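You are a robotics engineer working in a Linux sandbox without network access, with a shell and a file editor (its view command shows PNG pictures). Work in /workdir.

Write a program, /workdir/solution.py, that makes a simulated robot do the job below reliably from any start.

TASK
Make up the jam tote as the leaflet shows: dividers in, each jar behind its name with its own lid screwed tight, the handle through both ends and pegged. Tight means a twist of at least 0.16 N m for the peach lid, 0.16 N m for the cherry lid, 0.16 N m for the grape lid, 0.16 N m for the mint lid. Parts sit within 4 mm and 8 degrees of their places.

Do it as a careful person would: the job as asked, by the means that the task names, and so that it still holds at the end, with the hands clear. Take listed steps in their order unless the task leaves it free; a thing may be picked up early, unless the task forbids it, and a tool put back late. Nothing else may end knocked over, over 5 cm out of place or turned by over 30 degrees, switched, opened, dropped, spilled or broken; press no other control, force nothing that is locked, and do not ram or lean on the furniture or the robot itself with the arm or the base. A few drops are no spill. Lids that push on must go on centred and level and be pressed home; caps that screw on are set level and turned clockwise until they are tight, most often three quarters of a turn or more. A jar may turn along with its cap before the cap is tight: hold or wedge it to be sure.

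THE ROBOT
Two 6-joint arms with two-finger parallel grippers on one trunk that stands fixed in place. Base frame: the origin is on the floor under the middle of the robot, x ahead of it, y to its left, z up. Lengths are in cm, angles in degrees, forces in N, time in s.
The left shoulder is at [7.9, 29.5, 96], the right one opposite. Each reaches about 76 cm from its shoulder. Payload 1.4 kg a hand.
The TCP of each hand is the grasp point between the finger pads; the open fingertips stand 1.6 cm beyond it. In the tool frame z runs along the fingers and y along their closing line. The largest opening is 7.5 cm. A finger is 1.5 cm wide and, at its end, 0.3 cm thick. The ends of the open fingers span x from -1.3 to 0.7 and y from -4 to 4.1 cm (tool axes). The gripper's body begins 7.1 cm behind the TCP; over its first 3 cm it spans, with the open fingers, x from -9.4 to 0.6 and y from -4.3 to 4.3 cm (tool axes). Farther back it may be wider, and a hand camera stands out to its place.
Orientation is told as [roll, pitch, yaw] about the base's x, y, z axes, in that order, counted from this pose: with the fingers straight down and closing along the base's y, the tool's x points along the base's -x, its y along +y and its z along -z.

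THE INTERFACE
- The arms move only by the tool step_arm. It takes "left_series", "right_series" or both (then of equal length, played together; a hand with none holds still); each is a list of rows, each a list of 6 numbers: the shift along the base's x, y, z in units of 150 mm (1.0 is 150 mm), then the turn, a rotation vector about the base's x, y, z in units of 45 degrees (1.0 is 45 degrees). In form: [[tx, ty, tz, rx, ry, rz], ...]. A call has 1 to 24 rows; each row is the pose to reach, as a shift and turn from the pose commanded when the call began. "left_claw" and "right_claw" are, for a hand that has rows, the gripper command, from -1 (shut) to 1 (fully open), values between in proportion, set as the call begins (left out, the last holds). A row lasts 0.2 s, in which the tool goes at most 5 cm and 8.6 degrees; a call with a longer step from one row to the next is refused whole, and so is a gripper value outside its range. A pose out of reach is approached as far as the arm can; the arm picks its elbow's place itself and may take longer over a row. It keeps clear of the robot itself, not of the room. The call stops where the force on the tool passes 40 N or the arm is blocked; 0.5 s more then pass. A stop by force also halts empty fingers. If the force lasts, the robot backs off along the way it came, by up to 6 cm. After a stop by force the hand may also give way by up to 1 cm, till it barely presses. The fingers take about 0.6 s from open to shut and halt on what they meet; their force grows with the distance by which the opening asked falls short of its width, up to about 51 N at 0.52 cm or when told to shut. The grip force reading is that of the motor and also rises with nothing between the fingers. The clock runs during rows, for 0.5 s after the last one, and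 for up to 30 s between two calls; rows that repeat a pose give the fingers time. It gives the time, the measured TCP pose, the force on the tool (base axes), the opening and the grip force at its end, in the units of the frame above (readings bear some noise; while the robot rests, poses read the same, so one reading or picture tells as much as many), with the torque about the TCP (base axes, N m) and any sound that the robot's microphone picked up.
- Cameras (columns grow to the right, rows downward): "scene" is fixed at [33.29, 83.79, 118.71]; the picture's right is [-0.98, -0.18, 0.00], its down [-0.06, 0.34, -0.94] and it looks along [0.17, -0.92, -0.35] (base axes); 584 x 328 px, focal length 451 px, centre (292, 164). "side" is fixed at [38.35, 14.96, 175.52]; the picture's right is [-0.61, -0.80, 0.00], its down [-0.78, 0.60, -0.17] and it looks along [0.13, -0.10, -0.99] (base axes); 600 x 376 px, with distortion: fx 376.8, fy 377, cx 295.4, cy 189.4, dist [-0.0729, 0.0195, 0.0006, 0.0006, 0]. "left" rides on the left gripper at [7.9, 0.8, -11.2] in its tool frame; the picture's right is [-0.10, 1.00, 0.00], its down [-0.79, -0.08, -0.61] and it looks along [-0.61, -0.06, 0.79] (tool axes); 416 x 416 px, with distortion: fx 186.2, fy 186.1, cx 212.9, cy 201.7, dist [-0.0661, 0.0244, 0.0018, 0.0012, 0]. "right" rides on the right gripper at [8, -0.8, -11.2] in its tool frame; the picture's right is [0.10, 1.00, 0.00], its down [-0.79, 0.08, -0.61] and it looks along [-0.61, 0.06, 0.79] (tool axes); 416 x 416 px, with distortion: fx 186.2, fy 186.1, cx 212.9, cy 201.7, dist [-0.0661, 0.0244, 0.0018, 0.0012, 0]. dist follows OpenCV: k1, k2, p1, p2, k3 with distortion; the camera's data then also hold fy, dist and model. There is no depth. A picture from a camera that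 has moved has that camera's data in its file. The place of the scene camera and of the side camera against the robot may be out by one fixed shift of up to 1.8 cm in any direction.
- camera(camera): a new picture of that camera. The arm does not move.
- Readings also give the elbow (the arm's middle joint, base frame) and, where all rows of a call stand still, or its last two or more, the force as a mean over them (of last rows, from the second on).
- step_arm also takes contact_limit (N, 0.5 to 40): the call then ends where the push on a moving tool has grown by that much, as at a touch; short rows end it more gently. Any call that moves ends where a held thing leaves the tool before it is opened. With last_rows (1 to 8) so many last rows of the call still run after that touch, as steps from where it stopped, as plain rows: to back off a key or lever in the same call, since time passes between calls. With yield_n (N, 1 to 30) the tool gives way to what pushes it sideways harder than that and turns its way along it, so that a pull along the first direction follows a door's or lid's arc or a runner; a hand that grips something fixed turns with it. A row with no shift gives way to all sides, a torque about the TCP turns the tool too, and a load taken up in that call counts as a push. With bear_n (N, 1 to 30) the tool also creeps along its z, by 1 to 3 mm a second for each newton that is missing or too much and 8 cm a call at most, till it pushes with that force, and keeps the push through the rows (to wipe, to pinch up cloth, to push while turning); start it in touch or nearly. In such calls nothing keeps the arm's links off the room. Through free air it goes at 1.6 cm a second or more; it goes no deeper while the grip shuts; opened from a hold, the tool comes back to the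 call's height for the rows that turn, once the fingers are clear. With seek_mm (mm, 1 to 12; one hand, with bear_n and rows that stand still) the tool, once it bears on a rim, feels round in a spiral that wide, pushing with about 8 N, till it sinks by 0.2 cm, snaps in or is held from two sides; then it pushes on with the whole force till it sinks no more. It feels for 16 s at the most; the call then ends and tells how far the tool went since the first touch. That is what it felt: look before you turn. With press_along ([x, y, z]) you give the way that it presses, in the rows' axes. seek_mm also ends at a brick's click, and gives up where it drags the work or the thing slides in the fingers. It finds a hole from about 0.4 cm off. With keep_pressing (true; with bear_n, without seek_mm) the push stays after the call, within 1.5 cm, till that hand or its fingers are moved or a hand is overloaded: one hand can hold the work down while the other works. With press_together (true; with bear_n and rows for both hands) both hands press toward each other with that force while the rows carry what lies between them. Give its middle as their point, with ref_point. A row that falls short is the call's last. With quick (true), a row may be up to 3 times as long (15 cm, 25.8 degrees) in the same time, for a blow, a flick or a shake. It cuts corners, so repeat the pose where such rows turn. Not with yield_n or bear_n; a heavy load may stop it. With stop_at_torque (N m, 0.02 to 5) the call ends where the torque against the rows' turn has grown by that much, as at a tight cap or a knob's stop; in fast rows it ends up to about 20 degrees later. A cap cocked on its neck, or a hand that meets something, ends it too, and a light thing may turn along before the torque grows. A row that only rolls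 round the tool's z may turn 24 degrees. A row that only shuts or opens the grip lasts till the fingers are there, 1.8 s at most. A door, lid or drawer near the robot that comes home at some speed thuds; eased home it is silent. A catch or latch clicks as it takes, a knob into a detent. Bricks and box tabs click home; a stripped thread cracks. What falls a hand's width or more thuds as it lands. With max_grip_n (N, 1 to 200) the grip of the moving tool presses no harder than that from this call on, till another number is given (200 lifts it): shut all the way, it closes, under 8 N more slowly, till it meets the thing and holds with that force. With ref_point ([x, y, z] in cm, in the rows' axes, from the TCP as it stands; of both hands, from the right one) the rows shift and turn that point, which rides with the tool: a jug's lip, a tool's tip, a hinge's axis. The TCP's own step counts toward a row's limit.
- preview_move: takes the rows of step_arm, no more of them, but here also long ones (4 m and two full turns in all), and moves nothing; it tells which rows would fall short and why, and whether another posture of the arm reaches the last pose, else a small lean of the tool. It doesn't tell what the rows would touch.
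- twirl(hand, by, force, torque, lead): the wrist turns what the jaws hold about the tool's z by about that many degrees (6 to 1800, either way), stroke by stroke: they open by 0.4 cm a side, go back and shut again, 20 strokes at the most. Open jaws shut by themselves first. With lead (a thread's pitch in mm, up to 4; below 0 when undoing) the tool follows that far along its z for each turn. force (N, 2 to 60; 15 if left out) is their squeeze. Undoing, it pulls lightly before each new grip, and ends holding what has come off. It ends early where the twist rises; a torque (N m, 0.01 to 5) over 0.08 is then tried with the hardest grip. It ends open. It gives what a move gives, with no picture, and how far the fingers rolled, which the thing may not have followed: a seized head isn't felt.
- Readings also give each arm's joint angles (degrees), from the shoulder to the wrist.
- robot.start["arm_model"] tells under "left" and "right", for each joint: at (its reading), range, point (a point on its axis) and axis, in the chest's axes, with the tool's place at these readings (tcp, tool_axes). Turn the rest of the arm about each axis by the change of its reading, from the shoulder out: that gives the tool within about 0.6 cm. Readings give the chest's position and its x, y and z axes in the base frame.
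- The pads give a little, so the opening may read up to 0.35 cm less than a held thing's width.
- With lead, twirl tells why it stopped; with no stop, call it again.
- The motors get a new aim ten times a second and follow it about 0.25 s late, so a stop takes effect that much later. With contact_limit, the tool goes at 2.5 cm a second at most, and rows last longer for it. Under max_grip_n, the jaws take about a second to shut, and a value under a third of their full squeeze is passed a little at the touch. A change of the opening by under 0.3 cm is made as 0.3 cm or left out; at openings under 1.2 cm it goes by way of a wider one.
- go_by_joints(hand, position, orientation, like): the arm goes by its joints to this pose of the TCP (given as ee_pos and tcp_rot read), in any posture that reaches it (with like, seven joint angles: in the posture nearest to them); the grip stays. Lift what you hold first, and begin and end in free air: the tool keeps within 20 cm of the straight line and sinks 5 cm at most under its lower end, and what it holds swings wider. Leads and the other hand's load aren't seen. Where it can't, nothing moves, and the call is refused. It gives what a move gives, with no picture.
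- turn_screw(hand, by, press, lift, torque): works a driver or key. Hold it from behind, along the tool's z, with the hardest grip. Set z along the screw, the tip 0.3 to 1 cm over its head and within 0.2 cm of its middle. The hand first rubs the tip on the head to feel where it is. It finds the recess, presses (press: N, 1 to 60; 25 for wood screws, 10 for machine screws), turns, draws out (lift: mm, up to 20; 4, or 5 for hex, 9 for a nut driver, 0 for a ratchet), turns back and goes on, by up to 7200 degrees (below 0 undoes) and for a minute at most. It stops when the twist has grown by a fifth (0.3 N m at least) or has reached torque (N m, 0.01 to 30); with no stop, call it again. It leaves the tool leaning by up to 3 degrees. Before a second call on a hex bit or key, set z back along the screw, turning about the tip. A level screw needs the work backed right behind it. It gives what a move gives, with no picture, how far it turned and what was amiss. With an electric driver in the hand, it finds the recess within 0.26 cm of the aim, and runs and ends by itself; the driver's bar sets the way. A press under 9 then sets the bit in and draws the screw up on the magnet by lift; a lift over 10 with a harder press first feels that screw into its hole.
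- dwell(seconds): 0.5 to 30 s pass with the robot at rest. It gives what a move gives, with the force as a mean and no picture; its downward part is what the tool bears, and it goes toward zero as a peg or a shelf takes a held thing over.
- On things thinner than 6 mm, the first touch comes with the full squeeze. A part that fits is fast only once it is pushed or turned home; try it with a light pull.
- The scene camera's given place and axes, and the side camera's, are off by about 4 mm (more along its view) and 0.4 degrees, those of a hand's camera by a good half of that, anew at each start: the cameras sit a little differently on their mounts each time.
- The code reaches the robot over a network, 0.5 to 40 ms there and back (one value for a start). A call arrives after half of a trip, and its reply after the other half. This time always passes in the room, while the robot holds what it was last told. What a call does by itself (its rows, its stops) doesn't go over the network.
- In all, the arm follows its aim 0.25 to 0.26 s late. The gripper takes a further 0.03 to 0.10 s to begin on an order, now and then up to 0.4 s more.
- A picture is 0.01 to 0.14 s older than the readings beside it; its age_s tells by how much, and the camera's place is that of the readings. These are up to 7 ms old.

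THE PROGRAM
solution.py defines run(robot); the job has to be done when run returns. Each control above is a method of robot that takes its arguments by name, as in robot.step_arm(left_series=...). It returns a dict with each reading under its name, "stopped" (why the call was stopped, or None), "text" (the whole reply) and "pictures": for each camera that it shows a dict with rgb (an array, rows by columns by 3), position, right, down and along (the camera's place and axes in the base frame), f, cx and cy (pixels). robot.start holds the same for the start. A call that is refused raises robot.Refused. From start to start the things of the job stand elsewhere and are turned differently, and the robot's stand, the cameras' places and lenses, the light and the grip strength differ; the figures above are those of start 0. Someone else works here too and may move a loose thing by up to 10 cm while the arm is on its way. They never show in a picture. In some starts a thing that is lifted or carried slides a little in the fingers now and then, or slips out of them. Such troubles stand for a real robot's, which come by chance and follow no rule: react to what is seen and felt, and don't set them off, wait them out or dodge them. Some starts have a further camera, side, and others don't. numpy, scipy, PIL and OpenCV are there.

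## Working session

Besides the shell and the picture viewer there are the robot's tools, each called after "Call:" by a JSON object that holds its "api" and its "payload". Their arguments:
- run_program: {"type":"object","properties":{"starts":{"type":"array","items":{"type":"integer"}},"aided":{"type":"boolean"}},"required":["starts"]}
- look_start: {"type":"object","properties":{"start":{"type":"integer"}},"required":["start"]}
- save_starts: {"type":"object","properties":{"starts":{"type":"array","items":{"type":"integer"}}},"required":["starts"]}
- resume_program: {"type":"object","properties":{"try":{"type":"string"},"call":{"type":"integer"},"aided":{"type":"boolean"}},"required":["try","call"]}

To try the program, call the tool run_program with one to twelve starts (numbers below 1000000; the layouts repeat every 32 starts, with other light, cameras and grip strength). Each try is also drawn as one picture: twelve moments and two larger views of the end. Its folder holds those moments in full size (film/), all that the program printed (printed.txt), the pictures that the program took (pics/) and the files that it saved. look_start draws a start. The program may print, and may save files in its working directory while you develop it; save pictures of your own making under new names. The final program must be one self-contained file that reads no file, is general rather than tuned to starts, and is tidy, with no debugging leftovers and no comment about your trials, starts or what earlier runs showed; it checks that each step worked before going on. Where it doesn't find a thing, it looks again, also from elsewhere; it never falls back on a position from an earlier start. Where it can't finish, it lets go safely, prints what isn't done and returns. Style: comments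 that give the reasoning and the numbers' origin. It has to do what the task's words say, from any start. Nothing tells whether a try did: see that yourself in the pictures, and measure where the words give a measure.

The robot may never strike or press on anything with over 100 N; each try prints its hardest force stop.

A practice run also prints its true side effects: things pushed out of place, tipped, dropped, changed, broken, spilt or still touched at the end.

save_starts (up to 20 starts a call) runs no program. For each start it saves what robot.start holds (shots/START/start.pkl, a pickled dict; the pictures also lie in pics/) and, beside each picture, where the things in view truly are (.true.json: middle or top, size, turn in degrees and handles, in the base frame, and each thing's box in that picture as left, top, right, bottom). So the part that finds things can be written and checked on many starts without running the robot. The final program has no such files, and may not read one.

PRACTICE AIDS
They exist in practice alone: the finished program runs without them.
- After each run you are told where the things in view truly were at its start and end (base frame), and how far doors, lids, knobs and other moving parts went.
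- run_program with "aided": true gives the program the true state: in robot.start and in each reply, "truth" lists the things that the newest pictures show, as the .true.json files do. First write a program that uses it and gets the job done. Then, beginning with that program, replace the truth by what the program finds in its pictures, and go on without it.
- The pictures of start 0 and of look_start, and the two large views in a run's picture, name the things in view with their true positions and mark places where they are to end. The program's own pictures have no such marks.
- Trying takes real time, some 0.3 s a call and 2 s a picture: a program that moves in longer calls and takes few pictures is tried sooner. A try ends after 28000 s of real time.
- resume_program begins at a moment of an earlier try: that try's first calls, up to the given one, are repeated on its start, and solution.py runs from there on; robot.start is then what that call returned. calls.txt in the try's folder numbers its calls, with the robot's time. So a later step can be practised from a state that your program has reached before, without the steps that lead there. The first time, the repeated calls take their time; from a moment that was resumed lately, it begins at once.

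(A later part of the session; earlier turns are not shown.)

```bash
cd /workdir; cat src/50_kinematics.py src/60_arm.py
```

```text
# ---------------------------------------------------------------- kinematics
# Joint angles here are geometric, in degrees: azimuth, the three pitches (positive downward),
# wrist yaw and roll. All functions take one pose or a stack of them.


def turns(axis, degrees):
    """A stack of rotations about base axis 0, 1 or 2."""
    c, s = np.cos(np.multiply(degrees, DEG)), np.sin(np.multiply(degrees, DEG))
    R = np.zeros(np.shape(c) + (3, 3))
    i, j = (axis + 1) % 3, (axis + 2) % 3
    R[..., axis, axis], R[..., i, i], R[..., j, j], R[..., i, j], R[..., j, i] = 1, c, c, -s, s
    return R


def poses(p, R):
    T = np.zeros(np.broadcast_shapes(np.shape(p)[:-1], R.shape[:-2]) + (4, 4))
    T[..., :3, :3], T[..., :3, 3], T[..., 3, 3] = R, p, 1
    return T


def aimed(course, tilt, lean=0.0):
    """Tool axes with the fingers tilted from straight down toward a course, then leant to its left."""
    return turns(2, course) @ turns(1, np.negative(tilt)) @ turns(0, lean) @ FINGERS_DOWN


class Kinematics:
    """The arm as its motors see it; lengths and limits come from the robot's own model."""

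    def __init__(self, start, side):
        model = start["arm_model"][side]
        chest = pose(start["chest position"], square(np.array(start["chest axes"]).T))
        used = [i for i, (low, high) in enumerate(model["range"]) if high > low]
        points = apply(chest, np.array(model["point"])[used])
        axes = np.array(model["axis"])[used] @ chest[:3, :3].T
        tool = chest @ pose(model["tcp"], square(np.array(model["tool_axes"]).T))
        wrist = points[5] + axes[5] * ((points[4] - points[5]) @ axes[5])  # where the last two axes meet
        self.base = np.r_[points[0, :2], points[1, 2]]
        self.lengths = np.linalg.norm(np.diff([self.base, *points[1:4], wrist], axis=0), axis=1)
        self.tip = -apply(inv(tool), wrist)
        here = self.solve(tool)[0]
        sense = np.sign((self.chain(here)[2] * axes).sum(1))
        travel = np.array(model["range"])[used] - np.array(model["at"])[used, None]
        self.low, self.high = np.sort(here[:, None] + sense[:, None] * travel).T
        self.low[2] = 26  # a straighter elbow follows its commands poorly

    def chain(self, q):
        """The tool's pose, and a point on and the direction of each joint axis."""
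        q = np.asarray(q, float)
        plane = turns(2, q[..., 0])
        out, across = plane[..., 0], plane[..., 1]
        pitch = np.cumsum(q[..., 1:4], -1)
        points = [self.base + 0 * out, self.base + self.lengths[0] * out]
        for i in range(3):
            p = pitch[..., i, None] * DEG
            points.append(points[-1] + self.lengths[i + 1] * (np.cos(p) * out - np.sin(p) * EZ))
        wrist = plane @ turns(1, pitch[..., 2] + 90)
        R = wrist @ turns(0, q[..., 4]) @ turns(2, q[..., 5])
        axes = [plane[..., 2], across, across, across, wrist[..., 0], R[..., 2]]
        return poses(points[-1] + R @ self.tip, R), np.stack(points + points[-1:], -2), np.stack(axes, -2)

    def pose(self, q):
        return self.chain(q)[0]

    def jacobian(self, q):
        """The tool's twist per degree of each joint."""
        T, points, axes = self.chain(q)
        return np.c_[np.cross(axes, T[:3, 3] - points), axes].T * DEG

    def solve(self, T):
        """Joint angles for a pose, elbow up, and by how many cm it lies out of reach."""
        R = T[..., :3, :3]
        wrist = T[..., :3, 3] - R @ self.tip - self.base
        azimuth = np.arctan2(wrist[..., 1], wrist[..., 0]) / DEG
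        local = turns(2, -azimuth) @ R
        pitch = np.arctan2(local[..., 0, 2], local[..., 2, 2]) % (2 * np.pi) - np.pi / 2
        rest = turns(1, -pitch / DEG - 90) @ local
        offset, upper, fore, last = self.lengths
        out = np.hypot(wrist[..., 0], wrist[..., 1]) - offset - last * np.cos(pitch)
        down = -wrist[..., 2] - last * np.sin(pitch)
        span = np.hypot(out, down)
        elbow = np.arccos(np.clip((span ** 2 - upper ** 2 - fore ** 2) / (2 * upper * fore), -1, 1))
        shoulder = np.arctan2(down, out) - np.arctan2(fore * np.sin(elbow), upper + fore * np.cos(elbow))
        q = np.stack([azimuth * DEG, shoulder, elbow, pitch - shoulder - elbow,
                      np.arctan2(-rest[..., 1, 2], rest[..., 2, 2]),
                      np.arctan2(-rest[..., 0, 1], rest[..., 0, 0])], -1) / DEG
        return q, np.maximum(span - upper - fore, 0)

    def leeway(self, q):
        """Degrees to the nearest joint limit."""
        return np.minimum(q - self.low, self.high - q).min(-1)

    def gravity(self, q):
        """The torque (N m) that the arm's weight puts on each joint, from rough link masses."""
        _, P, A = self.chain(q)
        links = ((1, 1.5, (P[..., 1, :] + P[..., 2, :]) / 2), (2, 1.0, (P[..., 2, :] + P[..., 3, :]) / 2),
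                 (3, 0.8, P[..., 4, :]), (5, 0.8, P[..., 5, :] + 7 * A[..., 5, :]))
        return sum((np.arange(6) <= last) * kg * 0.0981 * (np.cross(EZ, centre[..., None, :] - P) * A).sum(-1)
                   for last, kg, centre in links)


# ---------------------------------------------------------------- the arms
# Two things are learnt on the way: where the hand truly is for given readings (from pictures), and
# by how much each joint trails its command (from readings). The first guesses are typical values
# measured on this kind of arm.

STIFFNESS = np.array([80, 80, 80, 10, 10, 10]) * DEG  # N m per degree of lag
PLAY = np.array([0.21, 0.06, 0.04, 0.04, 0.1, 0.05])  # degrees by which a link trails its motor
ROW_UNITS = np.array([15] * 3 + [45 * DEG] * 3)
WRIST = np.array([0, 0, 0, 1, 1, 1], bool)


class Trouble(Exception):
    """A step did not work out."""


class NoWay(Trouble):
    """An arm cannot get past the things or the other arm."""


class Filter:
    """A Kalman filter, from (name, first guess, sigma) blocks."""

    def __init__(self, *blocks):
        self.sigma = np.concatenate([sigma for _, _, sigma in blocks]).astype(float)
        self.x = np.concatenate([np.broadcast_to(x, len(sigma)) for _, x, sigma in blocks]).astype(float)
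        self.P = np.diag(self.sigma ** 2)
        ends = np.cumsum([len(sigma) for _, _, sigma in blocks])
        self.at = {name: slice(end - len(sigma), end) for (name, _, sigma), end in zip(blocks, ends)}

    def __getitem__(self, name):
        return self.x[self.at[name]]

    def fade(self, name, keep):
        """Forgets part of a block that holds only nearby."""
        k = np.ones(len(self.x))
        k[self.at[name]] = keep
        self.x *= k
        self.P = k[:, None] * self.P * k + np.diag((1 - k * k) * self.sigma ** 2)

    def observe(self, H, value, noise):
        S = H @ self.P @ H.T + noise
        miss = value - H @ self.x
        S += np.diag(np.maximum((miss / 2.5) ** 2 - np.diag(S), 0))  # outliers count for less
        gain = np.linalg.solve(S, H @ self.P).T
        self.x += gain @ miss
        self.P -= gain @ H @ self.P


class Arm:
    """One arm in the world frame, which is the board's. q holds the links' angles as read."""

    def __init__(self, robot, side):
        self.robot, self.side, self.sign = robot, side, 1 if side == "left" else -1
        self.base = np.eye(4)  # the robot's base in the world, set once the board is found
        self.kin = Kinematics(robot.start, side)
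        self.other = self.held = None
        self.shut = False
        self.pinch = 0.0  # the opening at which the held thing was taken
        self.errors = Filter(("offset", 0, [2.5] * 6), ("sag", (0, 0.02, 0.07, 0.31, 0.7, 0), (0.01, 0.03, 0.04, 0.1, 0.2, 0.01)),
                             ("local", 0, (0.06, 0.05, 0.06, 0.12, 0.12, 0.12)),
                             ("base", 0, [1.0] * 3 + [0.7 * DEG] * 3), ("tool", 0, [0.08] * 3 + [0.15 * DEG] * 3))
        self.lags = Filter(("weight", 0, (0.01, 0.02, 0.03, 0.1, 0.1, 0.01)),
                           ("friction", (0.45, 0.6, 0.7, 0.95, 0.8, 0.88) + PLAY, (0.1, 0.25, 0.25, 0.2, 0.15, 0.1)),
                           ("payload", 0, [0.15]), ("load", (0, 0.1, 0.1, 0.15, 0, 0), (0.01, 0.02, 0.04, 0.08, 0.01, 0.01)),
                           ("rising", 0, (0.08, 0.15, 0.18, 0.18, 0.14, 0.14)), ("falling", 0, (0.08, 0.15, 0.18, 0.18, 0.14, 0.14)))
        self.command = self.tool_in(robot.start)
        self.q = self.kin.solve(self.command)[0]
        self.way = np.zeros(6)  # each joint's last direction
        self.adrift = True  # the commanded pose is not known exactly
        self.lens = Picture(robot.start["pictures"][side])
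        self.mount = inv(self.command) @ self.lens.told  # the camera in the tool frame
        self.read(robot.start)

    def tool_in(self, reply):
        R = Rotation.from_euler("xyz", reply[self.side + "_tcp_rot"], degrees=True).as_matrix()
        return pose(reply[self.side + "_ee_pos"], R @ FINGERS_DOWN)

    def read(self, reply):
        self.gap, self.angles = reply[self.side + "_finger_gap"], reply[self.side + "_joint angles"]
        self.force, self.torque = (np.array(reply[self.side + name]) for name in ("_ft_force", "_wrist_torque"))
        motors = self.kin.solve(self.tool_in(reply))[0]
        q = motors - PLAY * np.clip((self.kin.solve(self.command)[0] - motors) / 0.4, -1, 1)
        moved = np.abs(q - self.q)
        self.errors.fade("local", np.exp(-moved.sum() / 80))
        for name in ("rising", "falling"):
            self.lags.fade(name, np.exp(-moved / 25 - moved.sum() / 400))
        self.q = q

    # -- where the hand truly is

    def ends(self):
        """The robot's base in the world, and the true tool in the nominal one."""
        base, tool = self.errors["base"], self.errors["tool"]
        return (self.base @ shifted(about(self.kin.base, exp_rot(base[3:])), base[:3]),
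                pose(tool[:3], exp_rot(tool[3:])))

    def bend(self, q):
        return self.errors["offset"] + self.errors["local"] + self.errors["sag"] * self.kin.gravity(q)

    def chain(self, q):
        """The true tool pose, joint places and joint axes for readings q."""
        base, tool = self.ends()
        T, points, axes = self.kin.chain(q + self.bend(q))
        return base @ T @ tool, apply(base, points), axes @ base[:3, :3].T

    def pose(self, q):
        return self.chain(q)[0]

    @property
    def T(self):
        return self.pose(self.q)

    def solve(self, T):
        """The readings at which the tool is truly at T, and their leeway to the limits."""
        base, tool = self.ends()
        true, short = self.kin.solve(inv(base) @ T @ inv(tool))
        q = true - self.bend(true - self.bend(true))
        return q, np.where(short > 0, -90.0, self.kin.leeway(q))

    def jacobian(self, q):
        return both(self.ends()[0]) @ self.kin.jacobian(q + self.bend(q))

    def doubt(self):
        """The hand's pose as an unknown for a match."""
        J, T = self.jacobian(self.q), self.T
        base = both(self.base)
        base[:3, 3:] = np.cross(self.base[:3, :3].T, T[:3, 3] - apply(self.ends()[0], self.kin.base)).T
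        H = np.hstack([J, J * self.kin.gravity(self.q), J, base, both(T)])
        spread = np.linalg.cholesky(H @ self.errors.P @ H.T + np.diag([0.015] * 3 + [0.03 * DEG] * 3) ** 2)
        free = Free(T[:3, 3], spread)
        free.gain = self.errors.P @ np.linalg.solve(spread, H).T
        return free

    def learn(self, free):
        """Takes over what a match found out about the hand's pose."""
        found = free.motion() @ self.T
        left = np.linalg.solve(free.spread, np.linalg.solve(free.spread, free.cov).T)
        step = free.gain @ free.z
        self.errors.x += step
        self.errors.P += np.diag((0.05 * step) ** 2) - free.gain @ (np.eye(6) - left) @ free.gain.T
        # The rest is a bending under load or the error of linearising, and holds only here.
        self.errors["local"][:] += np.linalg.solve(self.jacobian(self.q), twist(self.T, found))

    # -- moving

    def lag_terms(self, q, way):
        weight = self.kin.gravity(q)
        per_newton = np.zeros(6)
        if self.held:
            J, lever = self.kin.jacobian(q), self.kin.pose(q)[:3, :3] @ apply(self.held.local, self.held.shape.middle)
            per_newton = (J[2] + np.cross(J[3:].T, lever)[:, 2]) * 0.01 / DEG / STIFFNESS
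        return np.column_stack([np.diag(weight), np.diag(way), per_newton, np.diag(way * np.abs(weight)),
                                np.diag(way > 0), np.diag(way < 0)])

    def lag(self, q, way):
        return self.lag_terms(q, way) @ self.lags.x

    def noise(self, q):
        """The covariance with which moving joints miss their aims. The controller's own error is in
        the tool's pose, so a straight elbow magnifies it in the joints."""
        spread = np.linalg.solve(self.kin.jacobian(q), np.diag([0.05] * 3 + [0.09 * DEG] * 3))
        return spread @ spread.T + np.diag([0.04, 0.06, 0.06, 0.08, 0.08, 0.08]) ** 2

    def anchor(self):
        """Rows count from the commanded pose, which no reading tells after a stop. A move by joints
        to where the arm rests makes it known again."""
        command = self.kin.pose(self.q + self.lag(self.q, np.zeros(6)))
        angles = Rotation.from_matrix(command[:3, :3] @ FINGERS_DOWN).as_euler("xyz", degrees=True)
        try:
            self.reply = self.robot.go_by_joints(hand=self.side, position=command[:3, 3].tolist(),
                                                 orientation=angles.tolist(), like=list(self.angles))
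        except self.robot.Refused:
            return
        self.command, self.way, self.adrift = command, np.zeros(6), bool(self.reply["stopped"])
        self.read(self.reply)

    def send(self, commands, **options):
        """Plays commanded joint angles, with rows put in wherever a step would be too long."""
        path, last, pace = [], self.kin.solve(self.command)[0], 3 if options.get("quick") else 1
        for c in commands:
            step = twist(self.kin.pose(last), self.kin.pose(c))
            n = int(max(norm(step[:3]) / 4.4, norm(step[3:]) / (7.5 * DEG), np.abs(c - last).max() / 9) / pace) + 1
            path += list(self.kin.pose(np.linspace(last, c, n + 1)[1:]))
            last = c
        while path:
            part, path = path[:24], path[24:]
            rows = [(twist(self.command, T) / ROW_UNITS).tolist() for T in part]
            try:
                reply = self.robot.step_arm(**{self.side + "_series": rows}, **options)
            except self.robot.Refused as reason:
                raise Trouble(f"a move was refused: {reason}")
            self.command = part[-1]
            lost = reply["stopped"] or "out of reach" in reply["text"]
            for arm in (self, self.other) if lost else ():  # the controller now aims at about where they are
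                arm.command, arm.adrift = arm.tool_in(reply), True
            self.read(reply)
            self.other.read(reply)
            if lost:
                break
        self.reply = reply
        return not lost

    def follow(self, path, push=None, joints=None, free=True, hold=1, **options):
        """Moves through joint angles, each command leading by the joint's lag. `push` is a wrench
        (N, N m) to exert, or one for each row; `joints` are those that may move, and `free` says
        that the hand meets nothing, so that the lags can be learnt."""
        if self.adrift:
            self.anchor()
        start, resting = self.q, self.kin.solve(self.command)[0]
        pushes = np.broadcast_to(0 if push is None else push, (len(path), 6)) * [0.01, 0.01, 0.01, 1, 1, 1] / DEG
        path = np.vstack([start, path])
        moves = np.ptp(path, axis=0) > 0.08 if joints is None else joints
        way, turned, commands = self.way.copy(), start.copy(), []
        for before, q, wrench in zip(path, path[1:], pushes):
            now = np.where(moves & (np.abs(q - before) > 1e-3), np.sign(q - before), way)
            turned = np.where(now != way, before, turned)
            way = now
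            lead = self.lag(q, way) + self.jacobian(q).T @ wrench * (1 / STIFFNESS + self.errors["sag"])
            for at in (q,) if commands else (before, q):  # the first row takes up the slack
                commands.append(np.where(moves | (push is not None), at + lead, resting))
        done = self.send(commands + commands[-1:] * hold, **options)
        self.way = way
        self.check_load()
        went = (self.q - turned) * way
        k = moves & (went > 0.7)
        if free and push is None and k.any() and not self.adrift:
            self.lags.observe(self.lag_terms(self.q, way)[k], (commands[-1] - self.q)[k], self.noise(self.q)[np.ix_(k, k)])
        return done

    def check_load(self):
        if self.held and (self.reply["stopped"] or self.gap < 0.6 * self.pinch):
            raise Trouble(f"the move with the {self.held.name} went wrong: {self.reply['stopped'] or 'it slipped out'}")

    def carry_on(self, goal):
        """Adds a move to the standing command. Joints that go on the way they came then start together."""
        commands = self.kin.solve(self.command)[0] + self.line(goal, 0.5) - self.q
        self.send([*commands, commands[-1]])
        self.check_load()

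    def line(self, goal, step=1.0, point=(0, 0, 0)):
        """Joint angles that take the tool to a pose, or as far toward it as the arm reaches, while
        a point of the tool goes straight."""
        shift = pose(point)
        start = self.T @ shift
        x = twist(start, goal @ shift)
        n = int(max(norm(x[:3]) / step, norm(x[3:]) / (3 * step * DEG)) + 1.5)
        q, leeway = self.solve(np.array([twisted(start, u * x) @ inv(shift) for u in eased(n)]))
        within = np.logical_and.accumulate(leeway > min(self.kin.leeway(self.q), 0) - 3)
        return q[within] if within[0] else self.q[None]

    def grip(self, gap, rows=4):
        """Opens to a gap, or shuts fully when it is 0."""
        here, self.shut = self.kin.solve(self.command)[0], gap == 0
        self.send([here] * rows, max_grip_n=200, **{self.side + "_claw": 2 * gap / WIDEST - 1})

    def picture(self):
        return Picture(self.robot.camera(camera=self.side)["pictures"][self.side])


def eased(n):
    """n shares of a way, from the first step to the end, that start and stop gently."""
    u = np.arange(1, n + 1) / n
    return 1 - (1 - u) ** 2.3 * (1 + 1.6 * u)


def both(T):
    """Turns a twist by a pose's rotation."""
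    return np.kron(np.eye(2), T[:3, :3])
```

```bash
cd /workdir; cat src/70_world.py src/75_paths.py
```

```text
# ---------------------------------------------------------------- what lies where

BOARD_HEIGHT = 74.8  # of its top above the floor; the match with the pictures settles the rest
GRID = 0.3  # cm per cell of the maps in which things are searched for


class Thing:
    """A loose part. It rides on its parent: the tote, a jar, the bar, a hand, or nothing."""

    def __init__(self, name, shape, colour, yaws, weight, solid=None):
        self.name, self.shape, self.colour, self.yaws, self.solid = name, shape, colour, yaws, solid or shape
        self.weight = weight  # N, as the arms' sag shows it
        self.parent = self.local = self.rest = None  # rest: how it lay before it was taken
        self.support = 0.0, 0
        self.last = None  # where it was when it got lost
        self.astray = False  # it did not show where it should
        self.handled = False  # only then may it be in the tote
        self.turned = self.tightened = 0.0  # of a lid: the degrees made down its thread, and beyond
        self.tight = False

    @property
    def T(self):
        return self.parent.T @ self.local if self.parent else self.local

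    def put(self, T, parent=None, cm=(0.3, 0.3, 0.02), degrees=(0.2, 0.2, 3)):
        """Sets its pose, and how unsure that is along and about its own axes."""
        self.parent, self.local = parent, inv(parent.T) @ T if parent else T
        self.play = np.r_[cm, np.multiply(degrees, DEG)]
        self.play[5] *= 1 if len(self.yaws) > 1 else 0.01  # a round thing's turn does not show
        self.cov, self.astray = np.diag(self.play ** 2), False

    def lose(self):
        self.last, self.parent, self.local = self.T, None, None

    def disturb(self, share=1.0):
        self.cov = self.cov + np.diag((share * self.play) ** 2)

    def rides_on(self, what):
        return self.parent is what or isinstance(self.parent, Thing) and self.parent.rides_on(what)

    def seen_from(self, host):
        """Its pose in the frame of something that it rides on, or is."""
        return np.eye(4) if self is host else self.parent.seen_from(host) @ self.local

    def doubt(self, wide):
        return Free(self.T[:3, 3], both(self.T) @ np.linalg.cholesky(self.cov + np.diag((wide * self.play) ** 2)))


def colour_map(views, colours, z, xs, ys, scene=()):
    """A map of how much the plane at height z looks like any of some colours, averaged over the views.
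    Cells that no view shows, being out of frame or behind the scene, read as undecided, and so do
    those whose colour is that of the known thing beyond them."""
    points = np.stack(np.broadcast_arrays(xs[None], ys[:, None], z), -1).reshape(-1, 3)
    total, weight = np.full(len(points), 0.03), np.full(len(points), 0.15)
    for picture, camera, hands in views:
        local = apply(inv(camera), points)
        pixels = picture.project(local)
        seen = picture.inside(pixels)
        tint = chroma(picture.colours(pixels.reshape(len(ys), -1, 2))).reshape(-1, 2)[seen]
        far, material = cast(list(scene) + hands, camera, unit(local[seen]))[:2]
        like = np.max([likeness(tint, CHROMA[MATERIAL[colour]]) for colour in colours], 0)
        counts = (far > np.linalg.norm(local[seen], axis=1) - 0.2) * (1 - like * (material != UNKNOWN) * likeness(tint, CHROMA[material]))
        total[seen] += counts * like * counts
        weight[seen] += counts
    return (total / weight).reshape(len(ys), -1).astype(np.float32)


def best_places(image, xs, ys, shape, attitude, yaws, count):
    """The (merit, pose) at which a shape's outline, seen from above, is best filled in a colour map."""
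    step, found = xs[1] - xs[0], []
    n = int((shape.radius * 2 + 1.5) / step)
    for yaw in yaws:
        T = flat(0, 0, yaw) @ attitude
        corners = apply(T, np.vstack(shape.corners))[:, :2]
        outline = cv2.convexHull(np.rint(8 * (corners / step + n)).astype(np.int32))
        inner = cv2.fillConvexPoly(np.zeros((2 * n + 1,) * 2, np.float32), outline, 1, shift=3)
        ring = cv2.dilate(inner, np.ones((9, 9))) - cv2.dilate(inner, np.ones((3, 3)))
        merit = cv2.filter2D(image, -1, inner / inner.sum() - 0.9 * ring / ring.sum(), borderType=cv2.BORDER_REPLICATE)
        peaks = np.argwhere(merit == cv2.dilate(merit, np.ones((7, 7))))
        for i, j in peaks[np.argsort(-merit[tuple(peaks.T)])[:count]]:
            found.append((float(merit[i, j]), shifted(T, (xs[j], ys[i], 0))))
    best = []
    for merit, T in sorted(found, key=lambda f: -f[0]):
        if all(norm(apply(T, shape.middle) - apply(U, shape.middle)) > 1.5 for _, U in best):
            best.append((merit, T))
    return best[:count]


def find_board(pictures):
    """The board's pose in the base frame, to a centimetre or two, from its blue."""
    views = [(p, p.told, []) for p in pictures]
    xs, ys = np.arange(25, 100, 0.8), np.arange(-60, 60, 0.8)
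    image = colour_map(views, ["board"], BOARD_HEIGHT, xs, ys)
    return best_places(image, xs, ys, BOARD, pose((0, 0, BOARD_HEIGHT)), np.arange(-30, 31, 2), 1)[0][1]


def hand_shapes(gap):
    return [(FINGERS[k], pose((0, k * gap / 2, 0))) for k in (-1, 1)] + [(PALM, np.eye(4))]


class World:
    def __init__(self, robot):
        self.robot = robot
        self.arms = self.left, self.right = Arm(robot, "left"), Arm(robot, "right")
        self.left.other, self.right.other = self.right, self.left
        self.tote = Thing("tote", TOTE, "wood", np.arange(-60, 61, 6), 2.0)
        self.bar = Thing("handle", BAR, "walnut", np.arange(-90, 90, 3), 0.35)
        self.dividers = [Thing("divider", DIVIDER, "walnut", np.arange(-90, 90, 15), 0.07) for _ in SLOT_Y]
        self.pegs = [Thing("peg", PEG, "peg", [0], 0.02) for _ in range(2)]
        self.jars = {f: Thing(f + " jar", JARS[f], f + " jam", [0], 1.05, GLASS) for f in FLAVOURS}
        self.lids = {f: Thing(f + " lid", LIDS[f], f, [0], 0.13) for f in FLAVOURS}
        self.things = [self.tote, self.bar, *self.jars.values(), *self.lids.values(), *self.dividers, *self.pegs]
        self.views = []  # recent pictures, with their cameras' true poses and the hands in them

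    @property
    def known(self):
        return [t for t in self.things if t.local is not None]

    def with_riders(self, thing):
        return [t for t in self.things if t is thing or t.rides_on(thing)]

    def shapes(self, skip=()):
        return [(BOARD, np.eye(4))] + [(t.shape, t.T) for t in self.known if t not in skip]

    def hands(self):
        return [(shape, arm.T @ T) for arm in self.arms for shape, T in hand_shapes(arm.gap)]

    def compare(self, arms, pictures, known, focus, wide):
        """Matches pictures with the model, the loose things in `focus` being `wide` times less sure."""
        doubts = {arm: arm.doubt() for arm in self.arms}
        doubts.update({t: t.doubt(wide * (t in focus and not isinstance(t.parent, Thing))) for t in known})
        chain = lambda owner: (chain(getattr(owner, "parent", None)) + [doubts[owner]]) if owner else []
        capped = [lid.parent for lid in self.lids.values()]  # a lid shows far better than its jar
        things = [Placed(t.shape, t.T, chain(t), t, t not in capped) for t in known]
        hands = [Placed(shape, a.T @ T, chain(a), measure=False) for a in self.arms for shape, T in hand_shapes(a.gap)]
        match = Match([(Placed(picture, arm.T @ arm.mount, chain(arm)), [Placed(BOARD, np.eye(4)), *things, *hands])
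                       for arm, picture in zip(arms, pictures)])
        for arm in arms:
            match.search([doubts[arm]], 2.5 if wide > 3 else 1.0)
        for thing in focus:
            match.search([doubts[thing]])
        return match.refine(), doubts, sorted(things, key=lambda placed: len(placed.chain))

    def best_match(self, arms, pictures, known, focus):
        """Compares ever more widely till all fits. None if the pictures do not fit at all."""
        best, best_merit, focus = None, -np.inf, [t for t in focus if t in known]
        for wide in (0, 2, 5):
            trial = self.compare(arms, pictures, known, focus, wide)
            fits = [trial[0].support(view=k) for k in range(len(arms))]
            shares = [share for share, count in fits + [trial[0].support(t) for t in focus] if count >= 12]
            if all(share > 0.4 and count > 40 for share, count in fits):
                if sum(shares) > best_merit + 0.1:  # a wider search has to fit clearly better
                    best, best_merit = trial, sum(shares)
                if min(shares) > 0.47:
                    break
        return best

    def look(self, *arms, focus=()):
        """Takes a picture with each arm's camera and brings hands and things into line with it.
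        Things in `focus` are searched for nearby. False if nothing fits."""
        pictures, tote = [arm.picture() for arm in arms], self.tote
        for thing in self.known:
            thing.disturb(0.15)
        best = self.best_match(arms, pictures, self.known, focus)
        share, count = best[0].support(tote) if best else (0, np.inf)
        if tote.local is not None and share < 0.3 and count > 60:  # a tote that has moved would spoil the fit
            moved = self.with_riders(tote)
            best = self.best_match(arms, pictures, [t for t in self.known if t not in moved], focus)
            for thing in moved if best else ():
                thing.support, tote.astray = (0.0, 0), True
        if best is None:
            return False
        self.match, doubts, things = best
        for arm in self.arms:
            arm.learn(doubts[arm])
        for placed in things:
            thing, T = placed.name, placed.T
            thing.local = inv(thing.parent.T) @ T if thing.parent else T
            thing.cov = both(T).T @ doubts[thing].cov @ both(T)
            thing.support = self.match.support(thing)
            if thing.support[1] >= 25:
                thing.astray = thing.support[0] < 0.2
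        self.views = self.views[-5:] + [(picture, arm.T @ arm.mount, self.hands()) for arm, picture in zip(arms, pictures)]
        return True

    def align_camera(self, arm, pictures):
        """Corrects a camera's place on its hand from where the open fingers show."""
        free = Free(arm.mount[:3, 3], np.diag([0.2] * 3 + [0.2 * DEG] * 3))
        hand = [Placed(shape, T, measure=shape is not PALM) for shape, T in hand_shapes(arm.gap)]
        match = Match([(Placed(picture, arm.mount, [free]), hand) for picture in pictures])
        match.search()
        if match.refine().support()[0] > 0.3:
            arm.mount = free.motion() @ arm.mount

    # -- finding things

    def attitudes(self, thing):
        """The ways in which a thing may rest on the board."""
        if thing in self.pegs:  # a lying peg rests on its head
            return [np.eye(4), pose((-2, 0, HEAD_R), turn(EY, 90))]
        return [pose((0, 0, BAR_HALF[2]))] if thing is self.bar else [np.eye(4)]

    def seats(self, thing):
        """The places that are made for a thing, on the board and in the tote, as (host, position)."""
        tote, flavour = self.tote, thing.name.split()[0]
        if thing in self.pegs:
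            seats = [(None, (-10.5, y, 0.2)) for y in (-3.8, -8.2)] + [(self.bar, (0, y, PEG_Z)) for y in pm(PEG_Y)]
        elif thing in self.dividers:
            seats = [(None, (-10.5, y, 0)) for y in (7.5, 2.5)] + [(tote, (0, y, FLOOR_Z)) for y in SLOT_Y]
        elif thing is self.bar:
            seats = [(None, (11.5, -4, 1.8)), (tote, (0, 0, HOLE_Z - 0.1))]
        elif thing in self.jars.values():
            seats = [(tote, (0, CELL_Y[flavour], FLOOR_Z))]
        else:
            seats = [] if thing is tote else [(self.jars[flavour], (0, 0, z)) for z in (LID_REST, LID_SEAT)]
        return [(host, p) for host, p in seats if host is None or thing.handled and host.local is not None]

    def fit(self, thing, T, views, cm, degrees):
        """Matches a thing near a pose. Gives the share of its edges found, their number, and the pose."""
        upright = T[2, 2] > 0.7
        lean = 5 if thing in self.pegs and upright else 0.3
        yaw = 0.01 if upright and len(thing.yaws) == 1 else degrees
        free = Free(apply(T, thing.shape.middle), np.diag([cm, cm, 0.03, lean * DEG, lean * DEG, yaw * DEG]))
        group = self.with_riders(thing)
        placed = [Placed(t.shape, T @ t.seen_from(thing), [free], t, t is thing or t.shape in LIDS.values()) for t in group]
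        rest = self.shapes(group)
        match = Match([(Placed(picture, camera), placed + [Placed(*s, measure=False) for s in rest + hands])
                       for picture, camera, hands in views])
        match.search()
        return (*match.refine().support(), free.motion() @ T)

    def find(self, thing, views):
        """Searches the views for a thing and takes the best place if its edges are there."""
        xs, ys = np.arange(-24, 22, GRID), np.arange(-36, 36, GRID)
        others = self.with_riders(thing)
        guesses = [(host.T @ pose(p) if host else pose(p), 0.3, 3, host) for host, p in self.seats(thing)]
        for attitude in self.attitudes(thing):
            z = min(apply(attitude, thing.shape.middle + EZ * (thing in self.pegs))[2], 2.6)
            image = colour_map(views, {t.colour for t in others}, z, xs, ys, self.shapes(others))
            yaws = thing.yaws if attitude[2, 2] > 0.7 else np.arange(0, 360, 30)
            guesses += [(T, 0.6, (yaws[-1] - yaws[0]) / len(yaws), None)
                        for merit, T in best_places(image, xs, ys, thing.shape, attitude, yaws, 4) if merit > 0.12]
        best, best_merit = None, 0.43  # true places score 0.55 to 0.85, false ones up to 0.35
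        inside = np.array([c.mean(0) for c in thing.solid.corners])
        for T, cm, degrees, host in guesses:
            if (np.abs(T[:2, 3]) > BOARD.high[0, :2]).any():
                T = shifted(T, BOARD.low[0, 2] * EZ)  # on the table beside the board
            share, count, T = self.fit(thing, T, views, cm, degrees)
            points = apply(T, inside)
            taken = any((t.solid.distance(apply(inv(t.T), points), np.ones(len(points))) < 0.1).any()
                        for t in self.known if t not in others and t is not host)
            merit = share * count / (count + 8)
            if merit > best_merit and not taken:
                best, best_merit = (T, host), merit
            if best_merit > 0.65:
                break
        if best is not None:
            thing.put(*best)
        return best is not None


# ---------------------------------------------------------------- keeping clear

RNG = np.random.default_rng(1)
ROOM = 1.3  # clearance on the way, where the hand strays by up to a centimetre
NO_BALLS = np.zeros((0, 4))


def load_balls(thing, grip):
    """A thing's edges as points in the frame of the tool that holds it with `grip` (thing in tool)."""
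    points = thing.solid.points[::7]
    return np.c_[apply(grip, points), np.zeros(len(points))]


def arm_balls(arm, q, balls):
    """Hand balls (tool frame) and balls along the links in the world, for a stack of joint angles."""
    T, joints, axes = arm.chain(np.atleast_2d(q))
    hand = balls[:, :3] @ T[:, :3, :3].transpose(0, 2, 1) + T[:, None, :3, 3]
    shoulder, elbow, pitch, wrist = joints[:, 1:5].transpose(1, 0, 2)
    # The forearm starts 6 cm above the elbow, and the yaw motor stands out 10 cm from the wrist.
    crook = elbow + 6 * unit(np.cross(pitch - elbow, axes[:, 2]))
    links = [np.linspace(a, b, n, axis=1) for a, b, n in (((shoulder + elbow) / 2, elbow, 4), (crook, pitch, 7),
                                                         (wrist, wrist - 6.5 * axes[:, 4], 3))]
    return np.concatenate([hand, *links], 1), np.r_[balls[:, 3], np.full(14, 3.7)]


def own_balls(arm, gap=None, coarse=False):
    balls = hand_balls(arm.gap if gap is None else gap)
    if coarse:
        balls = np.vstack([balls[:-len(BODY_BALLS):3], BODY_BALLS])
    return np.vstack([balls, load_balls(arm.held, arm.held.local)]) if arm.held else balls


def clearances(world, arm, q, balls, skip=(), others=None, reach=2.5):
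    """The distance (up to `reach`) from each ball of an arm to everything else, for a stack of joint
    angles. `others` are joint angles of the other arm to keep clear of instead of its present ones."""
    points, radii = arm_balls(arm, q, balls)
    count, points = len(points), points.reshape(-1, 3)
    radii = np.tile(radii, count)
    x, y, z = points.T
    # Off the board nothing is modelled, so stay high: the leaflet leans behind it, a heap of cloth
    # may lie on its left, and the robot's stand is in front.
    far = np.minimum.reduce([np.maximum(z + 0.8, -21 - x), 0.89 * (18.5 - x) + 0.45 * z,
                             np.maximum.reduce([33 - np.abs(y), z - np.where(y > 0, 10.5, 2), -12 - x]), x + 56])
    solids = [(BOARD, np.eye(4))] + [(t.solid, t.T) for t in world.known if t not in skip and not t.rides_on(arm)]
    low = np.flatnonzero(z - radii < max(apply(T, s.middle)[2] + s.radius for s, T in solids[1:] or solids) + reach)
    for shape, T in solids:
        far[low] = np.minimum(far[low], shape.distance(apply(inv(T), points[low]), radii[low] + reach))
    if others is None or len(others):
        centres, sizes = arm_balls(arm.other, arm.other.q if others is None else others, own_balls(arm.other, coarse=True))
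        sizes, centres = np.tile(sizes, len(centres)) + 1.5, centres.reshape(-1, 3)
        near = np.flatnonzero(box_distance(points, centres.min(0), centres.max(0)) < radii + sizes.max() + reach)
        far[near] = np.minimum(far[near], (cdist(points[near], centres) - sizes).min(1))
    return np.minimum((far - radii).reshape(count, -1), reach)


def clearance(*args, **options):
    return clearances(*args, **options).min(1)


def span(arm, a, b):
    """About how far the farthest part of the hand goes between two postures."""
    A, B = arm.pose(a), arm.pose(b)
    return max(norm(B[:3, 3] - A[:3, 3]), 0.3 * np.abs(b - a).max(), 15 * norm(twist(A, B)[3:]))


def standoff(world, arm, T, balls, skip=()):
    """A pose in the open from which the tool can go straight to T."""
    back = -T[:3, 2] * (1, 1, 0)
    shifts = np.array([(side[0], side[1], up) for up in (2, 3.5, 6, 9) for side in
                       [(0, 0), *(k * unit(back)[:2] for k in (1.5, 3)), (1.5, 0), (-1.5, 0), (0, 1.5), (0, -1.5)]])
    shares = np.linspace(0, 1, 8) ** 1.5
    q, leeway = arm.solve(poses(T[:3, 3] + shifts[:, None] * shares[:, None], T[:3, :3]))
    each = clearances(world, arm, q.reshape(-1, 6), balls, skip, reach=ROOM + 0.3).reshape(*leeway.shape, -1)
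    clear = each.min(2)
    # No part of the hand should pass a thing closer than it ends up to anything.
    squeeze = np.maximum(np.minimum(each[:, :1], 0.7) - each, 0).max((1, 2))
    merit = (clear[:, -1] - 2 * squeeze + 3 * np.minimum(clear - clear[:, :1], 0).min(1) + np.minimum(clear, 0.8).mean(1)
             - np.abs(shifts) @ (0.1, 0.1, 0.02) - 9 * (leeway.min(1) < 1))
    return shifted(T, shifts[merit.argmax()])


def route(world, arm, goal):
    """Postures to pass on the way to a goal: none, one or two, each leg straight in the joints."""
    balls, start = own_balls(arm, coarse=True), arm.q
    ends = clearance(world, arm, np.array([start, goal]), balls)
    checked = {}

    def free(a, b):
        if (a, b) not in checked:
            q = np.linspace(nodes[a], nodes[b], int(span(arm, nodes[a], nodes[b]) / 1.2) + 3)
            # Next to a tight start or goal the full room cannot be asked for.
            need = np.minimum.reduce([np.full(len(q), ROOM)] + [
                room - 0.15 + 0.1 * np.abs(q - end).max(1) for room, end in zip(ends, (start, goal))])
            checked[a, b] = (clearance(world, arm, q, balls, reach=ROOM + 0.1) > need - 1e-6).all()
        return checked[a, b]

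    nodes = [start, goal]
    if free(0, 1):
        return [goal]
    for width in (1.0, 2.0, 3.0):
        shares = RNG.choice([0, 0, 0.25, 0.5, 0.75, 1, 1], 70)[:, None]
        T = arm.pose(start + shares * (goal - start) + RNG.normal(size=(70, 6)) * 4 * (width - 1))
        T[:, :3, 3] += RNG.normal(size=(70, 3)) * (1.5 * width) + np.outer(RNG.uniform(2, 8 + 6 * width, 70), (-0.3, 0, 1))
        q, leeway = arm.solve(T)
        q = q[leeway > 3]
        nodes += list(q[clearance(world, arm, q, balls) > ROOM + 0.3]) if len(q) else []
        places = np.hstack([arm.pose(np.array(nodes))[:, :3, 3], 0.2 * np.array(nodes)])
        d = cdist(places, places)
        cost = d[0][:, None] + d + d[1][None] + 3 * (d > 0)
        budget = len(checked) + 160
        for a, b in zip(*np.unravel_index(np.argsort(cost, None), cost.shape)):
            if min(a, b) > 1 and free(0, a) and free(b, 1) and (a == b or free(a, b)):
                return [nodes[i] for i in dict.fromkeys((a, b, 1))]
            if len(checked) > budget:
                break
    raise NoWay(f"no free way for the {arm.side} arm")


def swing(arm, postures, pace=2.6):
    """Moves straight in the joints from posture to posture."""
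    path, last = [], arm.q
    for q in postures:
        path += list(last + np.outer(eased(int(span(arm, last, q) / pace) + 2), q - last))
        last = q
    if not arm.follow(path, hold=2):
        raise Trouble(f"the {arm.side} arm was stopped: {arm.reply['stopped']}")


def withdraw(world, arm):
    """Takes the hand out into the open, if it is close to something. A held thing is first lifted
    straight out of whatever it sits in."""
    if arm.held:
        ups = np.arange(0, 4.5, 0.3)
        q = arm.solve(poses(arm.T[:3, 3] + np.outer(ups, EZ), arm.T[:3, :3]))[0]
        room = clearance(world, arm, q, load_balls(arm.held, arm.held.local), others=[], reach=0.35)
        if room.argmax():
            arm.follow(arm.line(shifted(arm.T, (ups[room.argmax()] + 0.3) * EZ), 0.6), free=False)
    balls = own_balls(arm)
    if clearance(world, arm, arm.q, balls, others=[])[0] < ROOM:
        arm.follow(arm.line(standoff(world, arm, arm.T, balls)), free=False)


def travel(world, arm, T):
    """Takes the tool to a pose in the open."""
    goal, leeway = arm.solve(T)
    if leeway < 0:
        raise Trouble(f"out of the {arm.side} arm's reach")
    withdraw(world, arm)
    swing(arm, route(world, arm, goal))
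```

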